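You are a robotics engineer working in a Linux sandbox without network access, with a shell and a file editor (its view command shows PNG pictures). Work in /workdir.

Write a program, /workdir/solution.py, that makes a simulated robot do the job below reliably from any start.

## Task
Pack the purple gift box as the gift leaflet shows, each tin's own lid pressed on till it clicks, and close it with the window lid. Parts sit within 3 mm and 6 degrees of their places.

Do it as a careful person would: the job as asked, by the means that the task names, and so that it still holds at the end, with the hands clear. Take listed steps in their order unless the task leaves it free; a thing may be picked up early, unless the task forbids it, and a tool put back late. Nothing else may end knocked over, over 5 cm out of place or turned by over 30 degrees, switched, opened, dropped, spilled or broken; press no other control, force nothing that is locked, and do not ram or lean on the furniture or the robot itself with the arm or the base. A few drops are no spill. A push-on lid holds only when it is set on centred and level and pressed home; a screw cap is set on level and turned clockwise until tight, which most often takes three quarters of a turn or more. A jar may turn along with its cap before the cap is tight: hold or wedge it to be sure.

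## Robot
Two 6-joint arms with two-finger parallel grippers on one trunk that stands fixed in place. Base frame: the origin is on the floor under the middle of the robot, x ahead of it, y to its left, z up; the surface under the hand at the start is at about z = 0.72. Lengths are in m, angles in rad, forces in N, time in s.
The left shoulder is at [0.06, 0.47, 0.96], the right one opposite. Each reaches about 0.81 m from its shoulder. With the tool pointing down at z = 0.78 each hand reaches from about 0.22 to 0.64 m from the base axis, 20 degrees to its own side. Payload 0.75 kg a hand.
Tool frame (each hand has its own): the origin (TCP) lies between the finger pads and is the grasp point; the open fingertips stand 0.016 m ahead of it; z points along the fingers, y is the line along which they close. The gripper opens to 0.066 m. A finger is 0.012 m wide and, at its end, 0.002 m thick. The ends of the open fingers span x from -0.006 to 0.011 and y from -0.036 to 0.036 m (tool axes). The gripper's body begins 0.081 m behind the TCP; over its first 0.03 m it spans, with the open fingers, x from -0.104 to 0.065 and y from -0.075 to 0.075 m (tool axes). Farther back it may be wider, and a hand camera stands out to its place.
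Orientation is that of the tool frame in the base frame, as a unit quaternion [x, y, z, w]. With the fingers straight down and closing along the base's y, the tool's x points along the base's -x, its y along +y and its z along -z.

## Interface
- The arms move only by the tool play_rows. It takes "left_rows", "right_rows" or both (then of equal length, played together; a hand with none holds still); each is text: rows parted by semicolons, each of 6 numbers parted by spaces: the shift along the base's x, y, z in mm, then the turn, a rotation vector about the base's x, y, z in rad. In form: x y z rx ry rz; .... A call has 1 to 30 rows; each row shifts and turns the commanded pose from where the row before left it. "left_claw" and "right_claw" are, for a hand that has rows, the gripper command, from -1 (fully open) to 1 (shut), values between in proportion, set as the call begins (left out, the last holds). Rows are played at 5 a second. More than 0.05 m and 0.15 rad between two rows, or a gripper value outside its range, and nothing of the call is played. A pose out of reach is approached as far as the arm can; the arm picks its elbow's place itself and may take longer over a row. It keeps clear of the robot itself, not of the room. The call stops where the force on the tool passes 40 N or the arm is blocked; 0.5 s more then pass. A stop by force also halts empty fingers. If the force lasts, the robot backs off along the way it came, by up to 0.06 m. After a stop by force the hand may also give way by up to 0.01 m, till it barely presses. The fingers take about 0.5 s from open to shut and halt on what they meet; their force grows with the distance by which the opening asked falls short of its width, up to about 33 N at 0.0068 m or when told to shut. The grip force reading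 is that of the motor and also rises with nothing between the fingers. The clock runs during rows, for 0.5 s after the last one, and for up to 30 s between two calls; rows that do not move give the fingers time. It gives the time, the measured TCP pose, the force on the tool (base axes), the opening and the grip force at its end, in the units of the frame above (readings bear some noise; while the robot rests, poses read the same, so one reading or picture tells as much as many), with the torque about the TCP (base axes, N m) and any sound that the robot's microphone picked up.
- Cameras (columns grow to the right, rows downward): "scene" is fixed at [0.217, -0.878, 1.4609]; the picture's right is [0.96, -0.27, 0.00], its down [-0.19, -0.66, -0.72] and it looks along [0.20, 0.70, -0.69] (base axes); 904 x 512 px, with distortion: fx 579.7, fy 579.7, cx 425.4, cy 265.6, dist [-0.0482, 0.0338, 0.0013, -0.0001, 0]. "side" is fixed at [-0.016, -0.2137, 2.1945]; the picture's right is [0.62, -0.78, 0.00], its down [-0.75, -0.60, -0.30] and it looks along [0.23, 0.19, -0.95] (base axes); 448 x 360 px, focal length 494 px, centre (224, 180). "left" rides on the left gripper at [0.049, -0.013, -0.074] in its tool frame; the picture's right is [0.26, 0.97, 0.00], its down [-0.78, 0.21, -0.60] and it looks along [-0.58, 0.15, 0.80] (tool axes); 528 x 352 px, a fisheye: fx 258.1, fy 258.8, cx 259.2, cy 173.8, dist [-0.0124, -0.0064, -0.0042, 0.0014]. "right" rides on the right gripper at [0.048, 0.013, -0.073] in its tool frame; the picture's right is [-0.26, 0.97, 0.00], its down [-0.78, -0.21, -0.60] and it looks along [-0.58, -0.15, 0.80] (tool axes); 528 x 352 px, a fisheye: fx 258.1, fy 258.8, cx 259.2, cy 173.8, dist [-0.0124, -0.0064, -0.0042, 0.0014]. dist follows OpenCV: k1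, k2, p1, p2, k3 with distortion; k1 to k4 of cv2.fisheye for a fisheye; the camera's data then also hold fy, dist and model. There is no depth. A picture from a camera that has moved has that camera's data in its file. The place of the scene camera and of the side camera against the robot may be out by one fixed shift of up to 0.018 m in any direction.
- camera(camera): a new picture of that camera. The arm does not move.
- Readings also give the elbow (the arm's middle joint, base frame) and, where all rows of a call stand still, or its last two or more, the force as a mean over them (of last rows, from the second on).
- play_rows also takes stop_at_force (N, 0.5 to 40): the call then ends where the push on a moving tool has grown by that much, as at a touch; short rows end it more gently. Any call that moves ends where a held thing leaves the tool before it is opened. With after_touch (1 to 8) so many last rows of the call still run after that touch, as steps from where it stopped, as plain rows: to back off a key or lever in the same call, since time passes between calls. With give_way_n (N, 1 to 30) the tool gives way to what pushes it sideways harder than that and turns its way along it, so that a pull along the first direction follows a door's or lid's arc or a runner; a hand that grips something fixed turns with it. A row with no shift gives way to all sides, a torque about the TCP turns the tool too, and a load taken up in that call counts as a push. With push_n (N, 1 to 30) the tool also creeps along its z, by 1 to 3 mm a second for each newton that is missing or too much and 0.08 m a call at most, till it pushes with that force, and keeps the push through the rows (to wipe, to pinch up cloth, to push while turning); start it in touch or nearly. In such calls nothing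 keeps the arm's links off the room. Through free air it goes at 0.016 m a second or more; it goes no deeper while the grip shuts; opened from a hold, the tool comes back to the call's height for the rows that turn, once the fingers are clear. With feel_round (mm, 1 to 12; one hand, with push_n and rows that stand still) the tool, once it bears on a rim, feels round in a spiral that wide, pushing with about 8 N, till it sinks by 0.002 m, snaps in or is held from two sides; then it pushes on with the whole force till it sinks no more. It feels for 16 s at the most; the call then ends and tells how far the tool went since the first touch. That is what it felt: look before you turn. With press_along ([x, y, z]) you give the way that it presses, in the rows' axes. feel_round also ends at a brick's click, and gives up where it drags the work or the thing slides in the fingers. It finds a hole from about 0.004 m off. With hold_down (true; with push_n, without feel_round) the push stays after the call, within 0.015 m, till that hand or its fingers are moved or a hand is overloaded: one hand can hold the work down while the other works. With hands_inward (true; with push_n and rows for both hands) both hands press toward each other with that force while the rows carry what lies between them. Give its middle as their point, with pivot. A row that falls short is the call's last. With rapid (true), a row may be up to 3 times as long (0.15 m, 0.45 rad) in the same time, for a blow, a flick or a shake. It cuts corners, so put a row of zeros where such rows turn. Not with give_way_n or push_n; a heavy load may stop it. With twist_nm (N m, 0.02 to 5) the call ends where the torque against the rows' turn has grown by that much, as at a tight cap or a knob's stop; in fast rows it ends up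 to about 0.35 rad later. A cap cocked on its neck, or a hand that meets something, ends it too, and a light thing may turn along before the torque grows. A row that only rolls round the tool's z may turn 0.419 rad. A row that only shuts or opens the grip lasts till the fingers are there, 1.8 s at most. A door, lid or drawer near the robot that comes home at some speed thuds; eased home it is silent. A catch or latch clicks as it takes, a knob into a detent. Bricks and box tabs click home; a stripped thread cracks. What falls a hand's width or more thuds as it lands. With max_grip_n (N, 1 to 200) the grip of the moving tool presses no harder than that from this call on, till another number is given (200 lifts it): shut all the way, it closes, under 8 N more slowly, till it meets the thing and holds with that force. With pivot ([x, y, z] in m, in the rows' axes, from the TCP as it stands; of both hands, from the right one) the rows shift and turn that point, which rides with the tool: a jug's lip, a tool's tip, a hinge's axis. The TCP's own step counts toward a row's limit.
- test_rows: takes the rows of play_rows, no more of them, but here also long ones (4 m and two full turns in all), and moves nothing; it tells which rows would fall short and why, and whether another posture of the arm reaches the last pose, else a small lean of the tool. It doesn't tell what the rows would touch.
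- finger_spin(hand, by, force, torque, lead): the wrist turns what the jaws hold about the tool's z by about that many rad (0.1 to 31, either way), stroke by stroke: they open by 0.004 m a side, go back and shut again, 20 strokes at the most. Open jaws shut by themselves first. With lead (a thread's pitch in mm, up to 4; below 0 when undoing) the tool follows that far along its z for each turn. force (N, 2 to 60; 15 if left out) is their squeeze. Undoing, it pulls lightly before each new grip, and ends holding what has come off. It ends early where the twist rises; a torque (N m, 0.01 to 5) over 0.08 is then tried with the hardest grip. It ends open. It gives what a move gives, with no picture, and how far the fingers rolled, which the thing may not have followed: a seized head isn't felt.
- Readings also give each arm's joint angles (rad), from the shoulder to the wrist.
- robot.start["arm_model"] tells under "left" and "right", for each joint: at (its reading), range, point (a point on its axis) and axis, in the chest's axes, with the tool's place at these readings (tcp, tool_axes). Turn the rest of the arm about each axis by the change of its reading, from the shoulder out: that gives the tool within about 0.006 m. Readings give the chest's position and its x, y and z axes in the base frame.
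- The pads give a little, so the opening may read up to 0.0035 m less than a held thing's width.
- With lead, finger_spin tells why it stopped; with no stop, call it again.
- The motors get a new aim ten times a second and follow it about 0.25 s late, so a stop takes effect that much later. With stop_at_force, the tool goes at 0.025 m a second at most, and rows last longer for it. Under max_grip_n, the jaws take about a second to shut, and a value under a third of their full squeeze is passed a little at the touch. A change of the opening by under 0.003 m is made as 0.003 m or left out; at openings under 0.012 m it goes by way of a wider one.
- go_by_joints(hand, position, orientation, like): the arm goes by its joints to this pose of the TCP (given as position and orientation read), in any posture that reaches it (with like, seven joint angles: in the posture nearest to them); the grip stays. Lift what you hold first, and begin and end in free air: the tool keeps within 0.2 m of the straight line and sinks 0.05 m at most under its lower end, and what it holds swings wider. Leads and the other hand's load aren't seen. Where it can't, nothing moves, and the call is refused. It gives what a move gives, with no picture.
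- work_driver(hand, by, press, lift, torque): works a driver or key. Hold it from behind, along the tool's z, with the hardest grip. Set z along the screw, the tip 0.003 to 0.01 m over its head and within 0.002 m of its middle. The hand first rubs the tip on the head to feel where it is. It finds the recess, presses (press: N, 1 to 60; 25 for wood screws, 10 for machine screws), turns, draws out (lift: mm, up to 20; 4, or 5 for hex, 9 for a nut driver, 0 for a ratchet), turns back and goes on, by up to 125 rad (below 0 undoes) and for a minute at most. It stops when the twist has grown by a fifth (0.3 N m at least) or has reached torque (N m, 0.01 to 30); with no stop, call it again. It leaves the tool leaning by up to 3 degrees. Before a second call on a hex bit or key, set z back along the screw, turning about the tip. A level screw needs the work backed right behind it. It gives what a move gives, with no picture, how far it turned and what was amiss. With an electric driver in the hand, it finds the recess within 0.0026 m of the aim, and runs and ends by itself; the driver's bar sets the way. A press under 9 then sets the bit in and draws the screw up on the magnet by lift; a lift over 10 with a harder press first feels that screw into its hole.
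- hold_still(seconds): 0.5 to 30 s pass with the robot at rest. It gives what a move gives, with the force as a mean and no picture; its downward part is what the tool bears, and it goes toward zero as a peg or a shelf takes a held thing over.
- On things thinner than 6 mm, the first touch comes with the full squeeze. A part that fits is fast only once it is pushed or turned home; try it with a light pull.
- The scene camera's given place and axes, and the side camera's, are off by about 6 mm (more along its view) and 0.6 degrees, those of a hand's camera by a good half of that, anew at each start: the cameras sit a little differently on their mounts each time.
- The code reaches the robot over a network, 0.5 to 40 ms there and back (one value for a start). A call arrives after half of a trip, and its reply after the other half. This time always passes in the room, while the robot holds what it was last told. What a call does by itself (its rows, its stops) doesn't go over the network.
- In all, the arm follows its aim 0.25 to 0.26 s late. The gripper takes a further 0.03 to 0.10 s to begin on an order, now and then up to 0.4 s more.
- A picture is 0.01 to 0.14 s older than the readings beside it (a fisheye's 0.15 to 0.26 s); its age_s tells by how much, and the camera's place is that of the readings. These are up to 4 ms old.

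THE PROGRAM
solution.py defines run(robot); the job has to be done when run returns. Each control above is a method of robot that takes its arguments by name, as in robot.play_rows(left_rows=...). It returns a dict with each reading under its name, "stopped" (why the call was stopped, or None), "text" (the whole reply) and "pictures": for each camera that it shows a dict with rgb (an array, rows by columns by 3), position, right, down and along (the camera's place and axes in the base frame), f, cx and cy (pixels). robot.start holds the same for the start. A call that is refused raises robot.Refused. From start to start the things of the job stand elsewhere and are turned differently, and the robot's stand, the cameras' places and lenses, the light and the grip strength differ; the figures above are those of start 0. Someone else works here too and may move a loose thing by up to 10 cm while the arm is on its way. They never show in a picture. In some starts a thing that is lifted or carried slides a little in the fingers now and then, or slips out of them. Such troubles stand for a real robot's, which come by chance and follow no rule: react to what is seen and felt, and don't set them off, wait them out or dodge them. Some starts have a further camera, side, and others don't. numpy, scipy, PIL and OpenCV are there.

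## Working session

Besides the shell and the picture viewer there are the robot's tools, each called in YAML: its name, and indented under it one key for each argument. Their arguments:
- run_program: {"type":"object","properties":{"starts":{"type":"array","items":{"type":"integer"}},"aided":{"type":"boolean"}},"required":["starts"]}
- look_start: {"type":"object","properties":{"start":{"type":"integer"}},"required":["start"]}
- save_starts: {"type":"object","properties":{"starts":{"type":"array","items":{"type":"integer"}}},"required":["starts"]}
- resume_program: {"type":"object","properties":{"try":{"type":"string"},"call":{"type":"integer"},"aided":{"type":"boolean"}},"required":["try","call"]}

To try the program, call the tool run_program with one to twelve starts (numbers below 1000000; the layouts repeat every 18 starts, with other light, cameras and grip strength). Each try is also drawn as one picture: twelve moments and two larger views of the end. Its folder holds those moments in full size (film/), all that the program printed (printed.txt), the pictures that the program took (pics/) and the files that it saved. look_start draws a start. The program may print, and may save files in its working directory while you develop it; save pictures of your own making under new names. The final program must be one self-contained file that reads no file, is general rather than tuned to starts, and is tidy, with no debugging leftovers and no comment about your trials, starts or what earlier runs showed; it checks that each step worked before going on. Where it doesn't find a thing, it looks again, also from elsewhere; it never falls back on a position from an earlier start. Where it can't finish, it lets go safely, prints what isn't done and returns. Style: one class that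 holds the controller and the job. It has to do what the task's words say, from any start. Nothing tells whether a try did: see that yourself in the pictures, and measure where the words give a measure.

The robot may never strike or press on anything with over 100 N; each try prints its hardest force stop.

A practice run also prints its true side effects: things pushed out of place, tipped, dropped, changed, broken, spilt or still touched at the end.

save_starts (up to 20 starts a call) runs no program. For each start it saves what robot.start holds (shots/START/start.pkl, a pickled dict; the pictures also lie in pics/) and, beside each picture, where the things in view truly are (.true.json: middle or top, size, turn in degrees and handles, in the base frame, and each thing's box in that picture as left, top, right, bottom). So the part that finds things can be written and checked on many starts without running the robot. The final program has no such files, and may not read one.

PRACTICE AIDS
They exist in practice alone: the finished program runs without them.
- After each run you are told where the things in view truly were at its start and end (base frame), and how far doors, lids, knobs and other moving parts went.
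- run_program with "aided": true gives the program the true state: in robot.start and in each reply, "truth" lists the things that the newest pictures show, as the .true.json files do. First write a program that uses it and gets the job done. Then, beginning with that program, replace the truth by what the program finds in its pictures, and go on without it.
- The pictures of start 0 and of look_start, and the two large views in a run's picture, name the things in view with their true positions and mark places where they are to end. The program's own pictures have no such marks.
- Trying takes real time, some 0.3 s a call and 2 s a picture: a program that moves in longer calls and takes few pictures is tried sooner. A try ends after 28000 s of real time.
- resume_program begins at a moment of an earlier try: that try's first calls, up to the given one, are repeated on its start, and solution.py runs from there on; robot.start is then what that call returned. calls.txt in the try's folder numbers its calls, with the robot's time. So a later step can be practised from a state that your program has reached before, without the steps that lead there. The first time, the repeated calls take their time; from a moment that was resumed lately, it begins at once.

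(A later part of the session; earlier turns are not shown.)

```bash
cd /workdir && cat src/b_arm.py
```

```text
    # ---------------------------------------------------------------- kinematics

    def read_links(self, hand):
        model = self.robot.start["arm_model"][hand]
        used = [0, 1, 3, 4, 5, 6]
        chest = np.array(self.robot.start["chest position"]).round(3)
        points = np.array(model["point"])[used] + chest
        tcp = np.array(model["tcp"]) + chest
        axes, at = np.array(model["axis"])[used], np.array(model["at"])[used]
        upper, fore, last = points[2] - points[1], points[4] - points[2], tcp - points[4]
        side = np.cross(UP, points[4] - points[1])
        signs = np.sign((axes * [UP, side, side, fore, side, last]).sum(1))
        lengths = np.linalg.norm([upper, fore, last], axis=1)
        out = np.cross(side, UP) / np.linalg.norm(side)
        self.links[hand] = dict(
            shoulder=points[1], lengths=lengths, signs=signs,
            crook=np.arctan2(upper @ out, upper[2]) - at[1] * signs[1],
            limits=np.sort(np.array(model["range"])[used] * signs[:, None], axis=1))

    def forward(self, hand, q, at=None):
        """The tool's pose at the joint angles q, and the Jacobian of the TCP or of another point."""
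        link = self.links[hand]
        waist = turn([0, 0, q[0]])
        fore = waist @ turn([0, q[1] + q[2], 0])
        rolled = fore @ turn([0, 0, q[3]])
        tool = rolled @ turn([0, q[4], 0]) @ turn([0, 0, q[5]])
        upper = q[1] + link["crook"]
        elbow = link["shoulder"] + link["lengths"][0] * (waist @ [np.sin(upper), 0, np.cos(upper)])
        wrist = elbow + link["lengths"][1] * fore[:, 2]
        tcp = wrist + link["lengths"][2] * tool[:, 2]
        axes = np.array([UP, waist[:, 1], waist[:, 1], fore[:, 2], rolled[:, 1], tool[:, 2]])
        origins = np.array([link["shoulder"], link["shoulder"], elbow, wrist, wrist, wrist])
        return frame(tool, tcp), np.r_[np.cross(axes, (tcp if at is None else at) - origins).T, axes.T]

    def solve(self, hand, pose):
        """Joint angles for a tool pose (elbow up), and how far the wrist is from the shoulder."""
        link = self.links[hand]
        a, b, c = link["lengths"]
        wrist = pose[:3, 3] - c * pose[:3, 2] - link["shoulder"]
        span = np.linalg.norm(wrist)
        bend = np.arccos(np.clip((span ** 2 - a * a - b * b) / (2 * a * b), -1, 1))
        waist = np.arctan2(wrist[1], wrist[0])
        upper = np.arctan2(np.hypot(*wrist[:2]), wrist[2]) - np.arctan2(b * np.sin(bend), a + b * np.cos(bend))
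        m = (turn([0, 0, waist]) @ turn([0, upper + bend, 0])).T @ pose[:3, :3]
        q = [waist, upper - link["crook"], bend + link["crook"], np.arctan2(m[1, 2], m[0, 2]),
             np.arccos(np.clip(m[2, 2], -1, 1)), np.arctan2(m[2, 1], -m[2, 0])]
        return np.array(q), span

    def joints_for(self, hand, pose):
        """The joint readings at which the tool truly has this pose."""
        return self.solve(hand, pose)[0] - self.errors[hand][:6]

    def slack(self, hand, pose):
        """Positive where the pose is well within reach: the least margin, in metres of stretch."""
        q, span = self.solve(hand, pose)
        q = q - self.errors[hand][:6]
        limits = self.links[hand]["limits"]
        spare = np.min(np.minimum(q - limits[:, 0], limits[:, 1] - q) - JOINT_MARGINS)
        spare = min(spare, (1.3 - abs(q[3])) / 4, q[4] - np.interp(q[1], (1.0, 1.15), (0.3, 0.14)))
        return min(self.links[hand]["lengths"][:2].sum() - 0.008 - span, span - 0.2, spare * 0.2)

    def read_tool(self, hand):
        axes = Rotation.from_quat(self.reading[hand + "_orientation"]).as_matrix()
        return frame(axes, self.reading[hand + "_position"])

    def joints(self, hand):
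        """The joint angles that agree best with all that the arm reads."""
        q = np.array(self.reading[hand + "_joint angles"])[[0, 1, 3, 4, 5, 6]] * self.links[hand]["signs"]
        pose, jacobian = self.forward(hand, q)
        weights = np.array([0.00015] * 3 + [0.0012] * 3) ** -2
        information = jacobian.T @ (jacobian * weights[:, None]) + np.eye(6) / 0.0006 ** 2
        return q + np.linalg.solve(information, jacobian.T @ (weights * difference(self.read_tool(hand), pose)))

    def tool(self, hand):
        """The true pose of the tool."""
        return self.forward(hand, self.joints(hand) + self.errors[hand][:6])[0]

    # ---------------------------------------------------------------- motion

    def band(self, hand, q):
        """Middle and half width of the lead that the command needs over the joints to move them."""
        load = -self.forward(hand, q)[1][2, 1] / 0.55
        half = FRICTION.copy()
        half[1] *= 0.25 + 0.75 * load
        return np.array([0, -0.024 * load, -0.006, 0, 0, 0]), half

    def adopt_command(self, hand):
        """Takes the arm's present pose as its commanded one, as after a stop."""
        self.command[hand] = self.read_tool(hand)
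        self.aim[hand] = self.joints(hand)
        self.bias[hand] = np.zeros(6)
        self.heading[hand] = np.zeros(6)

    def rebase(self, hand, pose=None):
        """Goes to a pose by the joints, after which the commanded pose is known exactly."""
        pose = self.read_tool(hand) if pose is None else pose
        quaternion = Rotation.from_matrix(pose[:3, :3]).as_quat()
        self.reading = self.robot.go_by_joints(hand=hand, position=pose[:3, 3].tolist(), orientation=quaternion.tolist())
        self.adopt_command(hand)
        self.command[hand], self.aim[hand] = pose, self.solve(hand, pose)[0]

    def play(self, hand, aims, **options):
        """Plays one row for each set of commanded joint angles."""
        for first in range(0, len(aims), 30):
            rows = []
            for aim in aims[first:first + 30]:
                pose = self.forward(hand, aim)[0]
                step = difference(pose, self.command[hand]) * [1000, 1000, 1000, 1, 1, 1]
                rows.append(" ".join("%.5f" % value for value in step))
                self.command[hand], self.aim[hand] = pose, aim
            self.reading = self.robot.play_rows(**{hand + "_rows": ";".join(rows)}, **options)
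            self.clicks += "snap" in str(self.reading.get("heard"))
            if self.reading["stopped"] or "out of reach" in self.reading["text"]:
                self.adopt_command(hand)
                raise RuntimeError("the %s arm stopped: %s" % (hand, self.reading["stopped"] or "out of reach"))

    def spaced(self, hand, aims, stride):
        """The way through these joint aims, cut into rows of at most the given length."""
        rows, last = [], self.aim[hand]
        for aim in aims:
            jacobian = self.forward(hand, (last + aim) / 2)[1]
            step = jacobian @ (aim - last)
            count = max(np.linalg.norm(step[:3]) / stride, np.linalg.norm(step[3:]) / 0.125,
                        np.abs(aim - last).max() / 0.14, 1)
            count = int(np.ceil(count))
            rows += [last + (aim - last) * (i + 1) / count for i in range(count)]
            last = aim
        return rows

    def follow(self, hand, path, stride=0.035, rest=0, learn=True, **options):
        """Moves through a list of joint readings, leading each joint by its friction."""
        last = self.joints(hand)
        heading, aims = self.heading[hand].copy(), []
        for q in path:
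            moving = np.abs(q - last) > 0.0004
            heading[moving] = np.sign(q - last)[moving]
            middle, half = self.band(hand, q)
            aim = np.clip(q + middle + heading * half + self.bias[hand], *self.links[hand]["limits"].T)
            aim[2] = max(aim[2], self.links[hand]["crook"] + 0.17)
            aims.append(aim)
            last = q
        rows = self.spaced(hand, aims, stride)
        self.play(hand, rows + rows[-1:] * rest, **options)
        q = self.joints(hand)
        middle, half = self.band(hand, q)
        self.heading[hand] = heading
        if learn:
            self.bias[hand] = self.aim[hand] - q - middle - heading * half

    def line(self, hand, goal, start=None):
        """Joint readings along the straight way to a pose."""
        start = self.tool(hand) if start is None else start
        step = difference(goal, start)
        count = int(np.ceil(max(np.linalg.norm(step[:3]) / 0.03, np.linalg.norm(step[3:]) / 0.12, 1)))
        return [self.joints_for(hand, nudged(start, step * (i + 1) / count)) for i in range(count)]

    def move(self, hand, goal, stride=0.015, learn=True):
        self.follow(hand, self.line(hand, goal), stride, 1, learn)

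    def travel(self, hand, goal):
        """Rises over what is in the way, swings across with the load kept level, and comes down."""
        here = self.tool(hand)
        height = self.skyline(hand, here, goal) + self.hang(here) + 0.02
        first, second = self.raised(hand, here, height), self.raised(hand, goal, height)
        a, b = self.joints_for(hand, first), self.joints_for(hand, second)
        count = int(np.ceil(max(np.abs(b - a).max() / 0.12, np.linalg.norm(first[:3, 3] - second[:3, 3]) / 0.03, 1)))
        path = self.line(hand, first) if first[2, 3] > here[2, 3] + 0.002 else []
        leans = [turn([0, 0, -jaw_yaw(pose)]) @ pose[:3, :3] for pose in (first, second)]
        for share in np.arange(1, count + 1) / count:
            pose = self.forward(hand, a + (b - a) * share + self.errors[hand][:6])[0]
            if self.load:
                pose[:3, :3] = turn([0, 0, jaw_yaw(pose)]) @ turn(share * turn_of(leans[1] @ leans[0].T)) @ leans[0]
            pose[2, 3] = max(pose[2, 3], min(first[2, 3], second[2, 3]))
            path.append(self.joints_for(hand, self.drawn_in(hand, pose)))
        if second[2, 3] > goal[2, 3] + 0.002:
            path += self.line(hand, goal, second)
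        self.follow(hand, path, rest=1)

    def hang(self, tool):
        """How far the fingers and what they hold reach below the TCP."""
        if not self.load:
            return TIP
        return tool[2, 3] - (tool @ self.load["held"])[2, 3] + (0.005 if self.load["part"] else COVER[2])

    def skyline(self, hand, start, goal):
        """The height of the tallest thing near the way between two poses."""
        if self.ground is None:
            return CRUISE - TIP
        a, b = self.solve(hand, start)[0], self.solve(hand, goal)[0]
        way = np.array([self.forward(hand, q)[0][:2, 3] for q in np.linspace(a, b, 12)])
        things = self.obstacles([self.load and self.load["part"]], scenery=False)
        gaps = np.linalg.norm(things[:, None, :2] - way, axis=2).min(1) - things[:, 2]
        return things[gaps < (0.16 if self.holds_cover() else 0.07), 3].max(initial=TABLE + 0.015)

    def holds_cover(self):
        return bool(self.load) and self.load["part"] is None

    def home(self, hand):
        return frame(attitude(0, 0), self.links[hand]["shoulder"] + [0.27, 0, 0.02])

    def use(self, hand):
        """Parks the other arm so that this one has the table to itself."""
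        if self.working not in (None, hand):
            self.rise(self.working, CRUISE + 0.04)
            self.travel(self.working, self.home(self.working))
        self.working = hand

    def rise(self, hand, height):
        if self.tool(hand)[2, 3] < height - 0.005:
            self.move(hand, self.raised(hand, self.tool(hand), height), 0.025)

    def distance(self, hand, points):
        """How far places are from the arm's shoulder, seen from above."""
        return np.linalg.norm(np.asarray(points)[..., :2] - self.links[hand]["shoulder"][:2], axis=-1)

    def nearest_hand(self, point):
        """The hand to look at a place with: the working one, unless it is too far off."""
        return min(HANDS, key=lambda hand: max(0.56, self.distance(hand, point)) - 0.01 * (hand == self.working))

    def bearing(self, hand, point):
        x, y = point[:2] - self.links[hand]["shoulder"][:2]
        return np.arctan2(y, x)

    def raised(self, hand, pose, height):
        """The pose lifted to a height, and drawn in as far as the arm's reach calls for."""
        if pose[2, 3] >= height:
            return pose
        return self.drawn_in(hand, frame(pose[:3, :3], [*pose[:2, 3], height]))

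    def drawn_in(self, hand, pose):
        link = self.links[hand]
        wrist = pose[:3, 3] - link["lengths"][2] * pose[:3, 2] - link["shoulder"]
        limit = np.sqrt((link["lengths"][:2].sum() - 0.0075) ** 2 - wrist[2] ** 2)
        excess = max(0, 1 - limit / np.hypot(*wrist[:2]))
        return frame(pose[:3, :3], pose[:3, 3] - excess * wrist * [1, 1, 0])

    def sink(self, hand, depth, goal=None, seek=False):
        """Lowers the tool step by step till it bears on something; short of a goal, it first seeks a way past.
        With seek, it does so once near the goal even if nothing is felt."""
        start, free = self.tool(hand), self.reading[hand + "_force"][2]
        lead = self.aim[hand] - self.joints_for(hand, start)

        def bears(height):
            lag = self.tool(hand)[2, 3] - height
            self.note("   sink %.1f: %.1f" % ((start[2, 3] - height) * 1000, (start[2, 3] - height - lag) * 1000),
                      "%.1f" % (self.reading[hand + "_force"][2] - free), goal is not None and difference(self.tool(hand), goal)[:3] * 1000)
            return lag > 0.0045 or (lag > 0.0015 and self.reading[hand + "_force"][2] > free + 2.5)

        for height in start[2, 3] - np.arange(0.0025, depth + 0.002, 0.0025):
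            self.play(hand, [self.joints_for(hand, lifted(start, height - start[2, 3])) + lead] * 2)
            touches, short = bears(height), -1.0 if goal is None else self.tool(hand)[2, 3] - goal[2, 3]
            if (touches and short > 0) or (seek and short < 0.003):
                lead += self.wriggle(hand, goal)
                touches, seek = bears(height), False
            if touches:
                return

    def wriggle(self, hand, goal):
        """Rubs the load round the goal with the wrist, so that it slips off a rim; gives the change of aim."""
        wrist = np.zeros((6, 2))
        wrist[3:5] = np.linalg.inv(self.forward(hand, self.aim[hand])[1][:2, 3:5])
        centre = (goal - self.tool(hand))[:2, 3]
        radii = np.r_[np.linspace(0.002, 0.004, 10), 0.004, 0.004, 0.003, 0.002, 0, 0]
        self.play(hand, list(self.aim[hand] + (centre + np.tile(ring(8), (2, 1))[:, :2] * radii[:, None]) @ wrist.T))
        self.note("   wriggled")
        return wrist @ centre

    def grip(self, hand, width, force=200, rows=3):
        """Opens or shuts the fingers; gives the opening that they come to."""
        claw = {hand + "_claw": float(np.clip(1 - 2 * width / OPEN, -1, 1))}
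        self.play(hand, [self.aim[hand]] * rows, max_grip_n=force, **claw)
        return self.reading[hand + "_opening"]
```

```bash
cd /workdir && cat src/c_box.py
```

```text
    # ---------------------------------------------------------------- cameras and calibration

    def look(self, camera):
        """A new picture, with the camera's true pose as far as it is known."""
        view = dict(self.robot.camera(camera=camera)["pictures"][camera], camera=camera)
        axes = np.column_stack([view["right"], view["down"], view["along"]])
        view["pose"] = frame(Rotation.from_matrix(axes).as_matrix(), view["position"])
        if camera in HANDS:
            view["joints"] = self.joints(camera)
            view["opening"] = self.reading[camera + "_opening"]
            view["mount"] = inverse(self.forward(camera, view["joints"])[0]) @ view["pose"]
            view["tool"], view["pose"] = self.camera_pose(view)
        self.prepare(view)
        return view

    def camera_pose(self, view):
        errors = self.errors[view["camera"]]
        tool = self.forward(view["camera"], view["joints"] + errors[:6])[0]
        return tool, tool @ view["mount"] @ frame(turn(errors[9:]), errors[6:9])

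    def prepare(self, view):
        """Takes the camera's colour cast out, by the table's green, and marks what the fingers leave free."""
        rgb = cv2.GaussianBlur(view["rgb"].astype(np.float32), (0, 0), 0.6)
        if view["camera"] not in self.balance:
            seen = sample(rgb, pixels(view, plane(flat(0.5, 0, TABLE), 0.15, 0.55, 0.005))).reshape(-1, 3)
            seen = seen[seen.min(1) > 35]
            order = np.argsort(seen[:, 1] / seen[:, 0])
            green = np.median(seen[order[len(order) * 72 // 100:len(order) * 95 // 100]], axis=0)
            self.balance[view["camera"]] = (TABLE_COLOUR * green[1] / green).astype(np.float32)
        view["smooth"] = rgb = rgb * self.balance[view["camera"]]
        view["layers"] = np.dstack([rgb[..., 1], rgb[..., 1] - rgb[..., 2]])
        r, g, b = cv2.split(cv2.GaussianBlur(rgb, (0, 0), 0.7) + 4)
        cream = (g > 100) & (r > 0.93 * g) & (r < 1.22 * g) & (b > 0.66 * g)
        purple = (r > 1.2 * g) & (b > 1.15 * g) & (b > 0.7 * r)
        view["masks"] = np.float32(np.dstack([cream, purple, materials(rgb)[..., :2].sum(2)]))
        view["edges"] = np.dstack([edge_directions(cv2.GaussianBlur(rgb, (0, 0), 0.6), 14), np.ones_like(g)])
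        view["free"] = np.ones(g.shape, np.uint8)
        if view["camera"] in HANDS:
            rows, columns = np.indices(g.shape)
            view["free"][(np.hypot(rows - view["cy"], columns - view["cx"]) > 255) | (rows > 320)] = 0
            for side in (1, -1):
                corners = (FINGER + [0, view["opening"] / 2, 0]) * [1, side, 1]
                blank(view["free"], pixels(view, apply(view["tool"], polygon(corners))))

    @staticmethod
    def hidden(view, points, bodies):
        """Which points the round parts (shape, pose) hide from the camera."""
        rays = view["pose"][:3, 3] - points
        covered = np.zeros(len(points), bool)
        for shape, pose in bodies:
            middle = apply(pose, shape.height / 2 * UP)
            low, high = (np.maximum(middle[2] + side * shape.height / 2 - points[:, 2], 0) / rays[:, 2] for side in (-1, 1))
            nearest = ((middle - points) * rays)[:, :2].sum(1) / ((rays[:, :2] ** 2).sum(1) + 1e-9)
            gaps = (points + np.clip(nearest, low, high)[:, None] * rays - middle)[:, :2]
            covered |= np.linalg.norm(gaps, axis=1) < shape.radius + 0.0015
        return covered

    def search_box(self, view, centre, span, yaws):
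        """Matches the pattern of the insert, its empty pockets, the wall and the ground; gives the best score and pose."""
        spots = plane(np.eye(4), 0.153, 0.153, 0.003)
        grid = plane(flat(*centre[:2], INSERT), span + 0.153, span + 0.153, 0.003)
        seen = sample(view["masks"] * view["free"][..., None], pixels(view, grid))
        empty = [not any(part["pocket"] == i for part in self.packed()) for i in range(len(POCKETS))]
        best = (-1.0, None)
        for yaw in yaws:
            local = spots @ turn([0, 0, yaw])
            pockets = np.linalg.norm(local[..., None, :2] - POCKETS[:, :2], axis=-1) < POCKETS[:, 2]
            out = beyond(np.eye(4), CARD, local)
            regions = ((out < 0) & ~pockets.any(-1), np.abs(out - 0.0045) < 0.0045, np.abs(out - 0.0165) < 0.0045)
            card, wall, around = (region / region.sum() for region in regions)
            holes = pockets[..., empty].any(-1) / 3000
            pattern = np.dstack([card / 2 - holes - wall / 2, holes + wall - card - around, around / 2 - card])
            scores = cv2.matchTemplate(seen, np.float32(pattern), cv2.TM_CCORR)
            row, column = np.unravel_index(scores.argmax(), scores.shape)
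            if scores[row, column] > best[0]:
                best = (scores[row, column], flat(*grid[row + len(spots) // 2, column + len(spots) // 2], yaw))
        return best

    @staticmethod
    def edge_profiles(view, image, points, tangents, outward, reach):
        """Slopes of an image across the given model edges, every half pixel out to the reach."""
        uv = pixels(view, points)
        along = pixels(view, points + 1e-4 * tangents) - uv
        normals = np.c_[along[:, 1], -along[:, 0]] / np.linalg.norm(along, axis=1)[:, None]
        normals *= np.sign((normals * (pixels(view, points + 1e-4 * outward) - uv)).sum(1))[:, None]
        offsets = np.arange(-reach - 1, reach + 1.01, 0.5)
        values = sample(image, uv[:, None] + offsets[:, None] * normals[:, None])
        inside = sample(view["free"], uv[:, None] + offsets[::2, None] * normals[:, None]).all(1)
        return uv, normals, offsets[2:-2], values[:, 4:] - values[:, :-4], inside

    @staticmethod
    def peaks(offsets, slopes):
        k = slopes[:, 1:-1].argmax(1) + 1
        rows = np.arange(len(k))
        a, b, c = slopes[rows, k - 1], slopes[rows, k], slopes[rows, k + 1]
        return offsets[k] + 0.25 * np.clip((a - c) / np.minimum(a - 2 * b + c, -1e-6), -1, 1), b

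    @staticmethod
    def align(view, pose, points, targets, normals, scale, prior, belief):
        """Moves a pose till its points show on the edges found; gives it, the misses and their weight."""
        for _ in range(4):
            world = apply(pose, points)
            uv = pixels(view, world)
            misses = ((uv - targets) * normals).sum(1)
            pull = np.stack([((pixels(view, world + 1e-5 * e) - uv) * normals).sum(1) for e in np.eye(3)], 1) / 1e-5
            jacobian = np.c_[pull, np.cross(world - pose[:3, 3], pull)]
            weights = 1 / (1 + (misses / scale) ** 2) ** 2
            information = jacobian.T @ (jacobian * weights[:, None])
            step = np.linalg.solve(information + belief,
                                   belief @ difference(prior, pose) - jacobian.T @ (weights * misses))
            pose = nudged(pose, step)
        return pose, misses, information

    def fit_edges(self, view, model, guess, belief, reaches, bodies=()):
        """Draws a pose onto its model's edges; gives it, its information and how many edge points fit, of how many."""
        pose = guess
        for reach in reaches:
            points, rising, layers = model(apply(inverse(pose), view["pose"][:3, 3]))
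            world, rising = apply(pose, points), rising @ pose[:3, :3].T
            uv, normals, offsets, slopes, seen = self.edge_profiles(
                view, view["layers"], world, np.cross(pose[:3, 2], rising), rising, reach)
            shifts, strength = self.peaks(offsets, slopes[np.arange(len(layers)), :, layers])
            seen &= ~self.hidden(view, world + 0.002 * rising, bodies)
            good = seen & (strength > np.array([18, 9])[layers])
            if good.sum() < 20:
                return guess, np.zeros((6, 6)), 0, seen.sum()
            targets = uv + shifts[:, None] * normals
            pose, misses, information = self.align(
                view, pose, points[good], targets[good], normals[good], reach / 2, guess, belief)
        return pose, information, (np.abs(misses) < 0.8).sum(), seen.sum()

    @staticmethod
    def box_edges(eye):
        """The box's edges as seen from the eye: points, the way the layer rises across them, and which layer."""
        around = np.tile(ring(32), (len(POCKETS), 1))
        rims = np.repeat(POCKETS, 32, axis=0)
        rims = rims * [1, 1, 0] + around * rims[:, 2:]
        card, outward = rectangle(*CARD)
        wall, flange = rectangle(*WALL)[0], rectangle(*FLANGE)[0]
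        slope = ((wall - eye) * outward).sum(1) / eye[2]
        outline = np.where(slope[:, None] > 0.46, wall, flange)
        inside = slope > 0.05
        rims_seen = (np.abs(rims + (eye - rims) * WALL[2] / eye[2])[:, :2] < np.array(CARD[:2]) - 0.002).all(1)
        points = np.r_[rims[rims_seen], card[inside], outline[inside]]
        layers = np.arange(len(points)) >= len(points) - inside.sum()
        return points, np.r_[around[rims_seen], -outward[inside], outward[inside]], layers.astype(int)

    @staticmethod
    def cover_edges(eye):
        """The same for the window lid: its outline and the ribbon."""
        outline, outward = rectangle(*COVER[:2], count=30)
        beyond = ((eye - outline) * outward).sum(1)
        outline[beyond > 0, 2] = -COVER[2]
        along = np.r_[np.linspace(-0.107, -0.05, 12), np.linspace(0.05, 0.107, 12)]
        behind_bow = np.abs(along + (eye[0] - along) * 0.022 / eye[2]) < 0.046
        along = along[~behind_bow]
        ribbon = np.array([[x, side * RIBBON, 0] for side in (1, -1) for x in along]).reshape(-1, 3)
        points = np.r_[outline, ribbon]
        return points, np.r_[outward, -ribbon * [0, 1 / RIBBON, 0]], np.ones(len(points), int)

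    def add_sighting(self, view, pose, information):
        """Refines the arms' joint offsets, the cameras' mounts and the box's place with one more sighting."""
        arm = np.r_[np.c_[np.eye(3), -skew(pose[:3, 3] - view["tool"][:3, 3])], np.c_[np.zeros((3, 3)), np.eye(3)]]
        noise = np.linalg.inv(information + np.eye(6)) * 0.6 ** 2
        noise += arm @ np.diag(np.r_[[0.0003] * 3, [0.0015] * 3] ** 2) @ arm.T
        sighting = dict(camera=view["camera"], joints=view["joints"], mount=view["mount"], place=len(self.places) - 1,
                        seen=inverse(view["pose"]) @ pose, whiten=np.linalg.inv(np.linalg.cholesky(noise)))
        same_place = bool(self.places) and np.linalg.norm(pose[:2, 3] - self.places[-1][:2]) < 0.05
        if same_place:
            miss, jacobian = self.sighting_miss(sighting)
            surprise = miss @ np.linalg.solve(np.eye(6) + jacobian @ self.covariance @ jacobian.T, miss)
            self.note("surprise %.0f" % surprise)
            same_place = surprise < 80
        if not same_place:
            sighting["place"] += 1
            self.places.append(np.array([*pose[:2, 3], yaw_of(pose)]))
        self.sightings.append(sighting)
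        self.adjust()

    def sighting_miss(self, sighting):
        """How a sighting disagrees with the present estimates, and how that changes with them."""
        hand = sighting["camera"]
        camera = self.camera_pose(sighting)[1]
        pose = camera @ sighting["seen"]
        x, y, yaw = self.places[sighting["place"]]
        jacobian = np.zeros((6, 24 + 3 * len(self.places)))
        first = 12 * HANDS.index(hand)
        jacobian[:, first:first + 6] = self.forward(hand, sighting["joints"] + self.errors[hand][:6], pose[:3, 3])[1]
        jacobian[:3, first + 6:first + 9] = jacobian[3:, first + 9:first + 12] = camera[:3, :3]
        jacobian[:3, first + 9:first + 12] = -skew(pose[:3, 3] - camera[:3, 3]) @ camera[:3, :3]
        jacobian[[0, 1, 5], 24 + 3 * sighting["place"] + np.arange(3)] = -1
        return sighting["whiten"] @ difference(pose, flat(x, y, INSERT, yaw)), sighting["whiten"] @ jacobian

    def adjust(self):
        spread = np.array([0.02, 0.007, 0.007, 0.05, 0.01, 0.04, 0.003, 0.003, 0.006, 0.006, 0.006, 0.006])
        stiffness = np.r_[np.tile(spread ** -2, 2), np.ones(3 * len(self.places))]
        for _ in range(3):
            information = np.diag(stiffness)
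            gradient = stiffness * np.r_[self.errors["left"], self.errors["right"], np.zeros(len(stiffness) - 24)]
            for sighting in self.sightings:
                miss, jacobian = self.sighting_miss(sighting)
                weight = 1 / max(1.0, np.linalg.norm(miss) / 4)
                information += weight * jacobian.T @ jacobian
                gradient += weight * jacobian.T @ miss
            self.covariance = np.linalg.inv(information)
            step = -self.covariance @ gradient
            for index, hand in enumerate(HANDS):
                self.errors[hand] = self.errors[hand] + step[12 * index:12 * index + 12]
            self.places = list(np.array(self.places) + step[24:].reshape(-1, 3))
        x, y, yaw = self.places[-1]
        self.move_box(flat(x, y, INSERT, yaw))

    def move_box(self, pose):
        self.box = flat(*pose[:2, 3], INSERT, yaw_of(pose))
        for part in self.packed():
            part["pose"] = self.box @ part["seat"]

    def packed(self):
        return [part for part in self.parts if part["seat"] is not None]

    def bodies(self):
        return [(part["shape"], part["pose"]) for part in self.parts if part["pose"] is not None]

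    def in_hand(self, view):
        part = self.load and self.load["part"]
        return [(part["shape"], view["tool"] @ self.load["held"])] if part else []

    def viewpoint(self, hand, target, distance, swing=0.0, leans=(-0.25, -0.1, 0.05, 0.2, 0.35)):
        """A pose from which the hand's camera sees the target clear of the fingers, at the first lean in reach."""
        for lean in leans:
            axes = attitude(self.bearing(hand, target) + swing, lean)
            tcp = target - distance * axes @ [-0.25, 0, 0.97] - axes @ [0.049, 0, -0.074]
            tcp[2] = max(tcp[2], CRUISE)
            if self.slack(hand, frame(axes, tcp)) > 0.01:
                break
        return self.drawn_in(hand, frame(axes, tcp))

    def sight_box(self, hand):
        """Looks for the box from where the hand is, near its last place and then further off; True if it is seen."""
        view = self.look(hand)
        for span, spread in ((0.045, 0.2), (0.15, 1.2)):
            score, guess = self.search_box(view, self.box[:3, 3], span, yaw_of(self.box) + np.arange(-spread, spread, 0.05))
            carried = [(part["shape"], guess @ part["seat"]) for part in self.packed()] + self.in_hand(view)
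            pose, information, fitting, seen = self.fit_edges(
                view, self.box_edges, guess, firmness([0.02] * 3 + [0.05] * 3), (9, 7, 5, 3, 2, 2), carried)
            self.note("sight", hand, span, "%.2f" % score, fitting, seen, difference(pose, self.box) * 1000)
            if fitting > max(110, 0.55 * seen):
                if self.ground is None:
                    self.add_sighting(view, pose, information)
                else:
                    self.move_box(pose)
                return True
        return False

    def find_box(self, hand):
        """Looks for the box all over the table: from the fixed camera, then from the hand."""
        for spot in (None, (0.45, 0.0), (0.35, 0.0), (0.58, 0.0), (0.45, 0.2), (0.45, -0.2)):
            if spot is not None:
                self.travel(hand, self.viewpoint(hand, np.array([*spot, TABLE]), 0.33))
            view = self.look("scene" if spot is None else hand)
            yaws = np.arange(-1.2, 1.2, 0.08) + yaw_of(self.box) if self.packed() else np.arange(0, 2 * np.pi, 0.08)
            score, pose = self.search_box(view, [0.48, 0.0], 0.3, yaws)
            self.note("find", "%.2f" % score, pose[:2, 3] * 1000, np.degrees(yaw_of(pose)))
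            if score > 0.4:
                self.move_box(pose)
                self.travel(hand, self.viewpoint(hand, self.box[:3, 3], 0.27, leans=(0.1, 0.25)))
                if self.sight_box(hand):
                    return
        raise RuntimeError("the gift box is not to be seen")

    def revisit_box(self, hand):
        """Measures the box's place anew from above."""
        self.use(hand)
        self.travel(hand, self.viewpoint(hand, self.box[:3, 3], 0.25, leans=(-0.1, 0.1, 0.25)))
        if not self.sight_box(hand):
            self.find_box(hand)

    def refit_box(self, view):
        """Measures the box in a close picture; gives its pose as this camera has it, or None if it has moved."""
        belief = firmness([0.005, 0.005, 0.001, 0.004, 0.004, 0.02])
        pose, _, fitting, seen = self.fit_edges(view, self.box_edges, self.box, belief, (7, 5, 3, 2, 2),
                                                self.bodies() + self.in_hand(view))
        self.note("  box", fitting, seen, difference(pose, self.box) * 1000)
        if fitting < max(20, (0.28 if self.holds_cover() else 0.42) * seen):
            return None
        self.move_box(pose)
        return pose

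    def outlooks(self, hand, view):
        """Poses well within reach from which the hand's camera, as in this picture, has the box in plain sight."""
        points, poses = apply(self.box, np.r_[rectangle(*CARD, count=5)[0], POCKETS * [1, 1, 0]]), []
        inward = turn([0, 0, self.bearing(hand, self.box[:3, 3])]) @ [-1, 0, 0]
        for distance, shift, swing, lean in product((0.2, 0.25, 0.3), (0, 0.06, 0.12), np.linspace(-2.6, 2.6, 13),
                                                    (-0.5, -0.25, 0.0, 0.25, 0.5)):
            pose = self.viewpoint(hand, self.box[:3, 3] + shift * inward, distance, swing, [lean])
            camera = pose @ inverse(view["tool"]) @ view["pose"]
            ray = camera[:3, 3] - self.box[:3, 3]
            shown = sample(view["free"], pixels(dict(view, pose=camera), points)).mean()
            if self.slack(hand, pose) > 0.012 and shown > 0.8 and ray[2] > 0.68 * np.linalg.norm(ray):
                poses.append(pose)
        return poses

    def calibrate(self, hand):
        """Looks at the box from postures that differ most, to learn where the hand and its camera truly are."""
        poses = self.outlooks(hand, self.look(hand))
        postures = np.array([self.joints_for(hand, pose) for pose in poses]).reshape(-1, 6) * [2, 2, 1.5, 1.5, 1.5, 0.6]
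        gaps, chosen = np.full(len(poses), np.inf), []
        for _ in range(min(9, len(poses))):
            chosen.append(gaps.argmax())
            gaps = np.minimum(gaps, np.linalg.norm(postures - postures[chosen[-1]], axis=1))
        for index in sorted(chosen, key=lambda index: postures[index, 5]):
            self.travel(hand, poses[index])
            self.sight_box(hand)
```

```bash
cd /workdir && cat src/d_survey.py src/e_parts.py
```

```text
    # ---------------------------------------------------------------- finding what is on the table

    def scan(self, hand):
        """Overlapping pictures of the hand's half of the table."""
        side, views = np.sign(self.links[hand]["shoulder"][1]), []
        stops = [(0.62, 0.1), (0.52, -0.1), (0.42, -0.25), (0.3, -0.3)]
        shift, self.scans = (0, 0.06, -0.05)[self.scans // 2 % 3], self.scans + 1
        for y in np.array([0.1, 0.28, 0.46]) + shift:
            for x, lean in stops:
                self.travel(hand, self.drawn_in(hand, frame(attitude(0, lean), [x, side * y, TABLE + 0.3])))
                views.append(self.look(hand))
            stops.reverse()
        return views

    def look_about(self, spot):
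        """Pictures of a place's surroundings from four sides."""
        hand = self.nearest_hand(spot)
        self.use(hand)
        self.grip(hand, OPEN, rows=1)
        views = []
        for offset, swing in zip(ring(4), (0.0, 1.0, 0.0, -1.0)):
            self.travel(hand, self.viewpoint(hand, np.r_[spot[:2], TABLE] + 0.05 * offset, 0.35, swing))
            views.append(self.look(hand))
        return views

    @staticmethod
    def fuse(views, grid, measure, margin=0.0):
        """The mean of what a measure finds in the pictures when they are drawn onto a grid."""
        total = None
        for view in views:
            rays = np.float32(view["pose"][:3, 3] - grid)
            steep = np.clip(5 * rays[..., 2] / np.linalg.norm(rays, axis=-1) - 3, 0, 1)
            left, top, width, height = cv2.boundingRect(np.uint8(steep > 0))
            window = np.s_[top:top + max(height, 2), left:left + max(width, 2)]
            uv = pixels(view, grid[window])
            weight = steep[window] * cv2.erode(sample(view["free"], uv), disc(margin))
            values = np.dstack([measure(sample(view["smooth"], uv)), np.ones_like(weight)])
            if total is None:
                total = np.zeros(grid.shape[:2] + values.shape[2:], np.float32)
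            total[window] += values * weight[..., None]
        return total[..., :-1] / np.maximum(total[..., -1:], 0.5)

    def map_ground(self, views):
        """Maps how far each place is inside the mats, inside the table's edge and inside other furnishings."""
        grid = plane(flat(*MAP[:2], TABLE + MAT / 2), *MAP[2:])
        green, cork = cv2.split(np.uint8(self.fuse(views, grid, materials)[..., :2] > 0.35))
        table, mats = np.zeros_like(green), np.zeros_like(green)
        green = cv2.morphologyEx(green, cv2.MORPH_OPEN, disc(0.012))
        cv2.fillConvexPoly(table, cv2.convexHull(cv2.findNonZero(green)), 1)
        cork = cv2.morphologyEx(cork * cv2.erode(table, disc(0.004)), cv2.MORPH_OPEN, disc(0.004))
        for outline in cv2.findContours(cv2.morphologyEx(cork, cv2.MORPH_CLOSE, disc(0.012)),
                                        cv2.RETR_EXTERNAL, cv2.CHAIN_APPROX_SIMPLE)[0]:
            if cv2.contourArea(outline) * MAP[4] ** 2 > 0.035:
                cv2.fillConvexPoly(mats, np.int32(np.round(cv2.boxPoints(cv2.minAreaRect(outline)))), 1)
        apart = (beyond(self.box, FLANGE, grid) > 0.015) & (beyond(self.cover, COVER, grid) > 0.025)
        other = cv2.morphologyEx(np.uint8((table > 0) & (green + mats == 0) & apart), cv2.MORPH_OPEN, disc(0.045))
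        other = cv2.morphologyEx(cv2.dilate(other, disc(0.004)), cv2.MORPH_CLOSE, disc(0.03))
        self.ground = np.dstack([signed_distance(mask) for mask in (mats, table, other)]).astype(np.float32)
        depth = np.cumsum(other, axis=1) * MAP[4]
        self.scenery = np.c_[grid[::15, ::15, :2].reshape(-1, 2), np.full(depth[::15, ::15].size, 0.025),
                             TABLE + 0.02 + 2 * depth[::15, ::15].ravel()][other[::15, ::15].ravel() > 0]

    def ground_at(self, points):
        """The map's three distances at the given places."""
        cells = (np.asarray(points)[..., :2] - MAP[:2] + MAP[2:4]) / MAP[4]
        return sample(self.ground, cells[None])[0] if cells.ndim < 3 else sample(self.ground, cells)

    def footing(self, shape, points):
        """How high a part's foot is if it stands at these places: on the table, on a mat, across its edge or in the box."""
        off_mat = -self.ground_at(points)[..., 0]
        height = np.where(off_mat < shape.radius, MAT * shape.radius / (shape.radius + np.maximum(off_mat, 0)), 0)
        return np.where(beyond(self.box, WALL, points) < 0, INSERT + FLOOR / 2 + shape.rise, TABLE + height)

    def likeness(self, views, shape, area):
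        """Over an area of the map: the tops' places, how much each is like this shape's, and its colour."""
        grid = plane(flat(*area[:2], 0), *area[2:4], MAP[4])
        grid[..., 2] = cv2.GaussianBlur(self.footing(shape, grid), (0, 0), 2) + shape.height
        spots = plane(np.eye(4), 0.032, 0.032, MAP[4])
        radii, angles = np.linalg.norm(spots, axis=2), 2 * np.arctan2(spots[..., 1], spots[..., 0])
        rim, top = np.exp(-((radii - shape.edges[0][1]) / 0.0014) ** 2), 1.0 * (radii < 0.75 * shape.edges[0][1])
        rim, top = rim / rim.sum(), top / top.sum()

        def measure(image):
            field = edge_directions(image, 25)
            round_edge = sum(cv2.filter2D(field[..., i], -1, rim * wave(angles)) for i, wave in enumerate((np.cos, np.sin)))
            inside = cv2.filter2D(np.dstack([materials(image)[..., :2].sum(2), image]), -1, top)
            return np.dstack([round_edge - 0.4 * inside[..., 0], inside[..., 1:]])

        fused = self.fuse(views, grid, measure, shape.radius)
        ground = self.ground_at(grid)
        scores = fused[..., 0] * (ground[..., 1] > 0) * (ground[..., 2] < 0)
        return grid, scores, fused[..., [1, 3]] / (fused[..., [2]] + 1)

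    def locate(self, views, area=MAP, stacked=False):
        """Gives the parts whose place isn't known the likeliest places that no other part has;
        with stacked, also the place in or on the part that they belong to."""
        missing, maps, offers = [part for part in self.parts if part["pose"] is None], {}, []
        for part in missing:
            shape = part["shape"]
            if shape.height not in maps:
                maps[shape.height] = self.likeness(views, shape, area)
            grid, scores, colours = maps[shape.height]
            scores = scores - 4 * np.abs(colours - np.clip(colours, *part["colour"].T)).sum(2)
            peaks = (scores > 0.3) & (scores == cv2.dilate(scores, disc(0.008)))
            offers += [(score, part, top) for score, top in zip(scores[peaks], grid[peaks])]
        for score, part, top in sorted(offers, key=lambda offer: -offer[0]):
            gaps = [np.linalg.norm(other["pose"][:2, 3] - top[:2]) - other["shape"].radius for other in self.parts
                    if other["pose"] is not None
                    and not (stacked and other["seat"] is not None and other["pocket"] == part["pocket"])]
            if part["pose"] is None and min(gaps, default=1) > 0.6 * part["shape"].radius:
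                foot, tilt, _ = min(self.stances(part["shape"], top), key=lambda way: way[2])
                part["pose"] = frame(turn(tilt), [*(top - part["shape"].height * turn(tilt)[:, 2])[:2], foot])
                self.note("located", part["name"], top * 1000, "%.2f" % score)

    def sort_metals(self, views):
        """Tells gold, black and silver apart: by the tins' necks and by the lids' tops."""
        for shape, radius, height, facing in ((TIN, 0.027, 0.032, 0.3), (LID, 0.017, 0.012, -1.0)):
            group, found = [part for part in self.parts if part["shape"] is shape], []
            for part in group:
                points, colours = apply(part["pose"], ring(24) * radius + height * UP), []
                for view in views:
                    rays = view["pose"][:3, 3] - points
                    rays /= np.linalg.norm(rays, axis=1)[:, None]
                    uv = pixels(view, points)
                    seen = (sample(view["free"], uv) > 0) & ((rays * ring(24)).sum(1) > facing) & (rays[:, 2] > 0.6)
                    colours += list(sample(view["smooth"], uv)[seen])
                found.append((np.median(colours, axis=0) + 8, part["pose"]))
            found.sort(key=lambda entry: entry[0][2] / entry[0][1])
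            found[1:] = sorted(found[1:], key=lambda entry: entry[0][1])
            self.note("metals", [entry[0] for entry in found])
            for part, (_, pose) in zip(group, found):
                part["pose"] = pose

    def search_cover(self, views, area=MAP):
        """Finds the window lid by its ribbon and its outline."""
        step = 0.004
        grid = plane(flat(*area[:2], TABLE + MAT + COVER[2]), area[2] + 0.05, area[3] + 0.05, step)
        seen = np.ascontiguousarray(self.fuse(views, grid, materials)[..., 2:])
        spots = plane(np.eye(4), 0.144, 0.144, step)
        best = (0.7, self.cover)
        for yaw in np.arange(0, np.pi, 0.05):
            local = np.abs(spots @ turn([0, 0, yaw]))
            outside = beyond(np.eye(4), COVER, local)
            ribbon, outline = (local[..., 1] < RIBBON) & (outside < 0), np.abs(outside + 0.002) < 0.004
            flanks = (np.abs(local[..., 1] - 0.025) < 0.01) & (outside < 0)
            pattern = np.dstack([outline / outline.sum(), ribbon / ribbon.sum() - flanks / flanks.sum()])
            scores = cv2.matchTemplate(seen, np.float32(pattern), cv2.TM_CCORR)
            row, column = np.unravel_index(scores.argmax(), scores.shape)
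            if scores[row, column] > best[0]:
                best = (scores[row, column], flat(*grid[row + len(spots) // 2, column + len(spots) // 2], yaw))
        self.note("cover", "%.2f" % best[0])
        self.cover = best[1]
    # ---------------------------------------------------------------- measuring the round parts

    @staticmethod
    def visible_edges(view, shape, pose, count=60):
        """Points of a part's edge circles that the camera can see, and their outward directions."""
        eye = apply(inverse(pose), view["pose"][:3, 3])
        around, mouth = ring(count), shape.edges[0][1]
        points, outward = [], []
        for height, radius, side in shape.edges:
            inset = 0 if side else shape.inset * np.clip(1.5 * around @ eye / np.hypot(*eye[:2]) + 0.5, 0, 1)[:, None]
            circle = around * (radius - inset) + height * UP
            at_top = circle + (eye - circle) * (shape.height - height) / (eye[2] - height)
            seen = side * (np.hypot(*at_top.T[:2]) - mouth) >= abs(side) * 0.002
            if side > 0:
                seen &= around @ eye > radius + 0.004
            points.append(circle[seen])
            outward.append(around[seen])
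        return np.concatenate(points), np.concatenate(outward)

    def outline(self, view, shape, pose):
        """A part's visible edge points in the base frame, and the way each runs in the picture (as a doubled angle)."""
        points, outward = self.visible_edges(view, shape, pose)
        world = apply(pose, points)
        along = pixels(view, world + 1e-4 * np.cross(UP, outward) @ pose[:3, :3].T) - pixels(view, world)
        angles = 2 * np.arctan2(along[:, 0], -along[:, 1])
        return world, np.c_[np.cos(angles), np.sin(angles)]

    def match_part(self, view, shape, poses, costs, reach):
        """Slides each pose's edges over the picture, up to reach pixels; gives the best score and pose."""
        layers = np.pad(view["edges"] * view["free"][..., None], ((100, 100), (100, 100), (0, 0)))
        size = 2 * reach + 1
        best = (-1.0, poses[0])
        for pose, cost in zip(poses, costs):
            world, ways = self.outline(view, shape, pose)
            corners = np.round(pixels(view, world)).astype(int) + 100 - reach
            corners = np.clip(corners, 0, np.array(layers.shape[1::-1]) - size)
            windows = np.array([layers[v:v + size, u:u + size] for u, v in corners])
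            total = np.tensordot(ways[:, 0], windows[..., 0], 1) + np.tensordot(ways[:, 1], windows[..., 1], 1)
            scores = total / np.maximum(windows[..., 2].sum(0), 0.5 * len(world)) - cost
            row, column = np.unravel_index(scores.argmax(), scores.shape)
            if scores[row, column] > best[0]:
                best = (scores[row, column], self.shifted(view, pose, shape.height, [column - reach, row - reach]))
        return best

    @staticmethod
    def shifted(view, pose, height, shift):
        """The pose moved level so that its point at the given height shows shifted by so many pixels."""
        spots = apply(pose, height * UP) + np.array([[0, 0, 0], [1e-4, 0, 0], [0, 1e-4, 0]])
        uv = pixels(view, spots)
        step = np.linalg.solve((uv[1:] - uv[0]).T / 1e-4, shift)
        return nudged(pose, np.r_[step, np.zeros(4)])

    def fit_part(self, view, shape, pose, prior, belief):
        """Draws a part's pose onto its edges; gives it and the share of its visible edges that fit."""
        for reach in (2.5, 2, 1.5):
            points, outward = self.visible_edges(view, shape, pose)
            outward = outward @ pose[:3, :3].T
            uv, normals, offsets, slopes, free = self.edge_profiles(
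                view, view["smooth"], apply(pose, points), np.cross(pose[:3, 2], outward), outward, reach)
            shifts, strength = self.peaks(offsets, np.linalg.norm(slopes, axis=2))
            good = free & (strength > 9) & (np.abs(shifts) < reach - 0.3)
            if good.sum() < 12:
                return pose, 0.0
            targets = uv + shifts[:, None] * normals
            pose, misses, _ = self.align(view, pose, points[good], targets[good], normals[good], 1.2, prior, belief)
        return pose, (np.abs(misses) < 0.8).sum() / max(free.sum(), 30)

    def stances(self, shape, spot):
        """The ways in which a part may stand at a spot: height of its foot, its tilt, and how unlikely that is."""
        tilts = list(ring(8) * 0.17) + list(ring(12) * 0.32)
        if beyond(self.box, WALL, spot) < 0:
            level = [(INSERT + FLOOR + shape.rise, np.zeros(3), 0.0), (INSERT + shape.rise * 1.4, np.zeros(3), 0.03)]
            return level + [(INSERT + FLOOR / 2 + shape.rise * 1.3, tilt, 0.03) for tilt in tilts]
        off_mat, east, north = -self.ground_at(spot + 0.004 * np.array([[0, 0, 0], [1, 0, 0], [0, 1, 0]]))[:, 0]
        ways = [(TABLE + MAT, np.zeros(3), np.clip(20 * (off_mat - 0.003), 0, 0.2)),
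                (TABLE, np.zeros(3), np.clip(20 * (shape.radius - 0.004 - off_mat), 0, 0.2))]
        if -0.006 < off_mat < shape.radius + 0.004:
            downhill = np.arctan2(north - off_mat, east - off_mat)
            for out in np.clip(off_mat + np.array([-0.004, 0, 0.004]), 0, shape.radius):
                angle = np.arcsin(MAT / (shape.radius + out))
                ways += [(TABLE + shape.radius * np.sin(angle), angle * turn([0, 0, downhill + swing])[:, 1],
                          0.06 * abs(swing)) for swing in (0, -0.4, 0.4, -0.8, 0.8)]
        return ways

    def measure_part(self, view, shape, spot, reach):
        """The pose of a part that stands, level or tilted, near the spot; and how well it fits."""
        for span in (reach, 0.005):
            ways = self.stances(shape, spot)
            poses = [frame(turn(tilt), [*spot[:2], foot]) for foot, tilt, _ in ways]
            scale = view["f"] / np.linalg.norm(view["pose"][:3, 3] - apply(poses[0], shape.height * UP))
            score, pose = self.match_part(view, shape, poses, [way[2] for way in ways], int(span * scale))
            if np.linalg.norm(pose[:2, 3] - spot[:2]) < 0.004:
                break
            spot = pose[:3, 3]
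        lean = 0.05 if tilt_of(pose) > 0.01 else 0.004
        belief = firmness([0.01, 0.01, 0.0007, lean, lean, 0.001], lever=shape.height * pose[:3, 2])
        return self.fit_part(view, shape, pose, pose, belief)[0], score

    def measure_held(self, view, shape, held, bumped):
        """A held part's pose in the tool's frame; unless it was bumped from below, a slip has to fit clearly better."""
        tool, doubt = view["tool"], 0.02 if bumped else 0.1
        pinch = np.array([0, 0, TIP - 0.005])
        poses, costs = [], []
        for drop in (0.0, -0.003) if bumped else (0.0, 0.003, 0.006, -0.003):
            for swing in np.r_[0, np.outer([0.08, 0.16, 0.25, 0.35, 0.46, 0.58], [-1, 1]).ravel()]:
                slipped = frame(turn([0, swing, 0]), pinch + drop * UP) @ frame(np.eye(3), -pinch)
                poses.append(tool @ slipped @ held)
                costs.append(doubt * ((swing != 0) + 0.5 * (drop != 0)) + 0.2 * abs(swing) + 10 * abs(drop))
        score, pose = self.match_part(view, shape, poses, costs, 9)
        swing = 0.012 if np.allclose(pose[:3, :3], poses[0][:3, :3]) else 0.03
        belief = firmness([0.003, 0.0007, 0.0007, 0.01, swing, 0.01], tool[:3, :3], apply(tool, pinch) - pose[:3, 3])
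        return inverse(tool) @ self.fit_part(view, shape, pose, pose, belief)[0], score

    def measure_seated(self, sights, part, seat, rim):
        """From pictures, each with the box's pose in it: by how much another stance fits a part better than
        its seat does, and the likeliest pose (box frame)."""
        shape, angle = part["shape"], np.arcsin(0.45 * rim / part["shape"].radius)
        shifts = plane(np.eye(4), 0.01, 0.01, 0.001).reshape(-1, 3)
        stances = [seat, lifted(seat, rim)] + [frame(turn(angle * axis), seat[:3, 3] + rim / 2 * UP) for axis in ring(12)]
        neighbours = [(other["shape"], other["seat"]) for other in self.packed() if other["pocket"] != part["pocket"]]
        totals, counts = np.zeros((2, len(stances), len(shifts)))
        for view, box in sights:
            view = dict(view, pose=inverse(box) @ view["pose"])
            layers = view["edges"] * view["free"][..., None]
            for index, stance in enumerate(stances):
                points, ways = self.outline(view, shape, stance)
                shown = ~self.hidden(view, points, neighbours) & ((points[:, 2] > seat[2, 3] + rim) | (shape is LID))
                found = sample(layers, pixels(view, points + shifts[:, None])) * shown[:, None]
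                totals[index] += (found[..., :2] * ways).sum((1, 2))
                counts[index] += found[..., 2].sum(1)
        scores = totals / np.maximum(counts, 25 * len(sights))
        seated = scores[0, np.linalg.norm(shifts, axis=1) < 0.0024].max()
        index, shift = np.unravel_index(scores.argmax(), scores.shape)
        self.detail = (seated, index, shifts[shift][:2] * 1000, counts[0].max())
        misfit = max(scores.max(), 0.36) - seated if counts[0].max() > 25 * len(sights) else 0.0
        return misfit, nudged(stances[index], np.r_[shifts[shift], 0, 0, 0])
```

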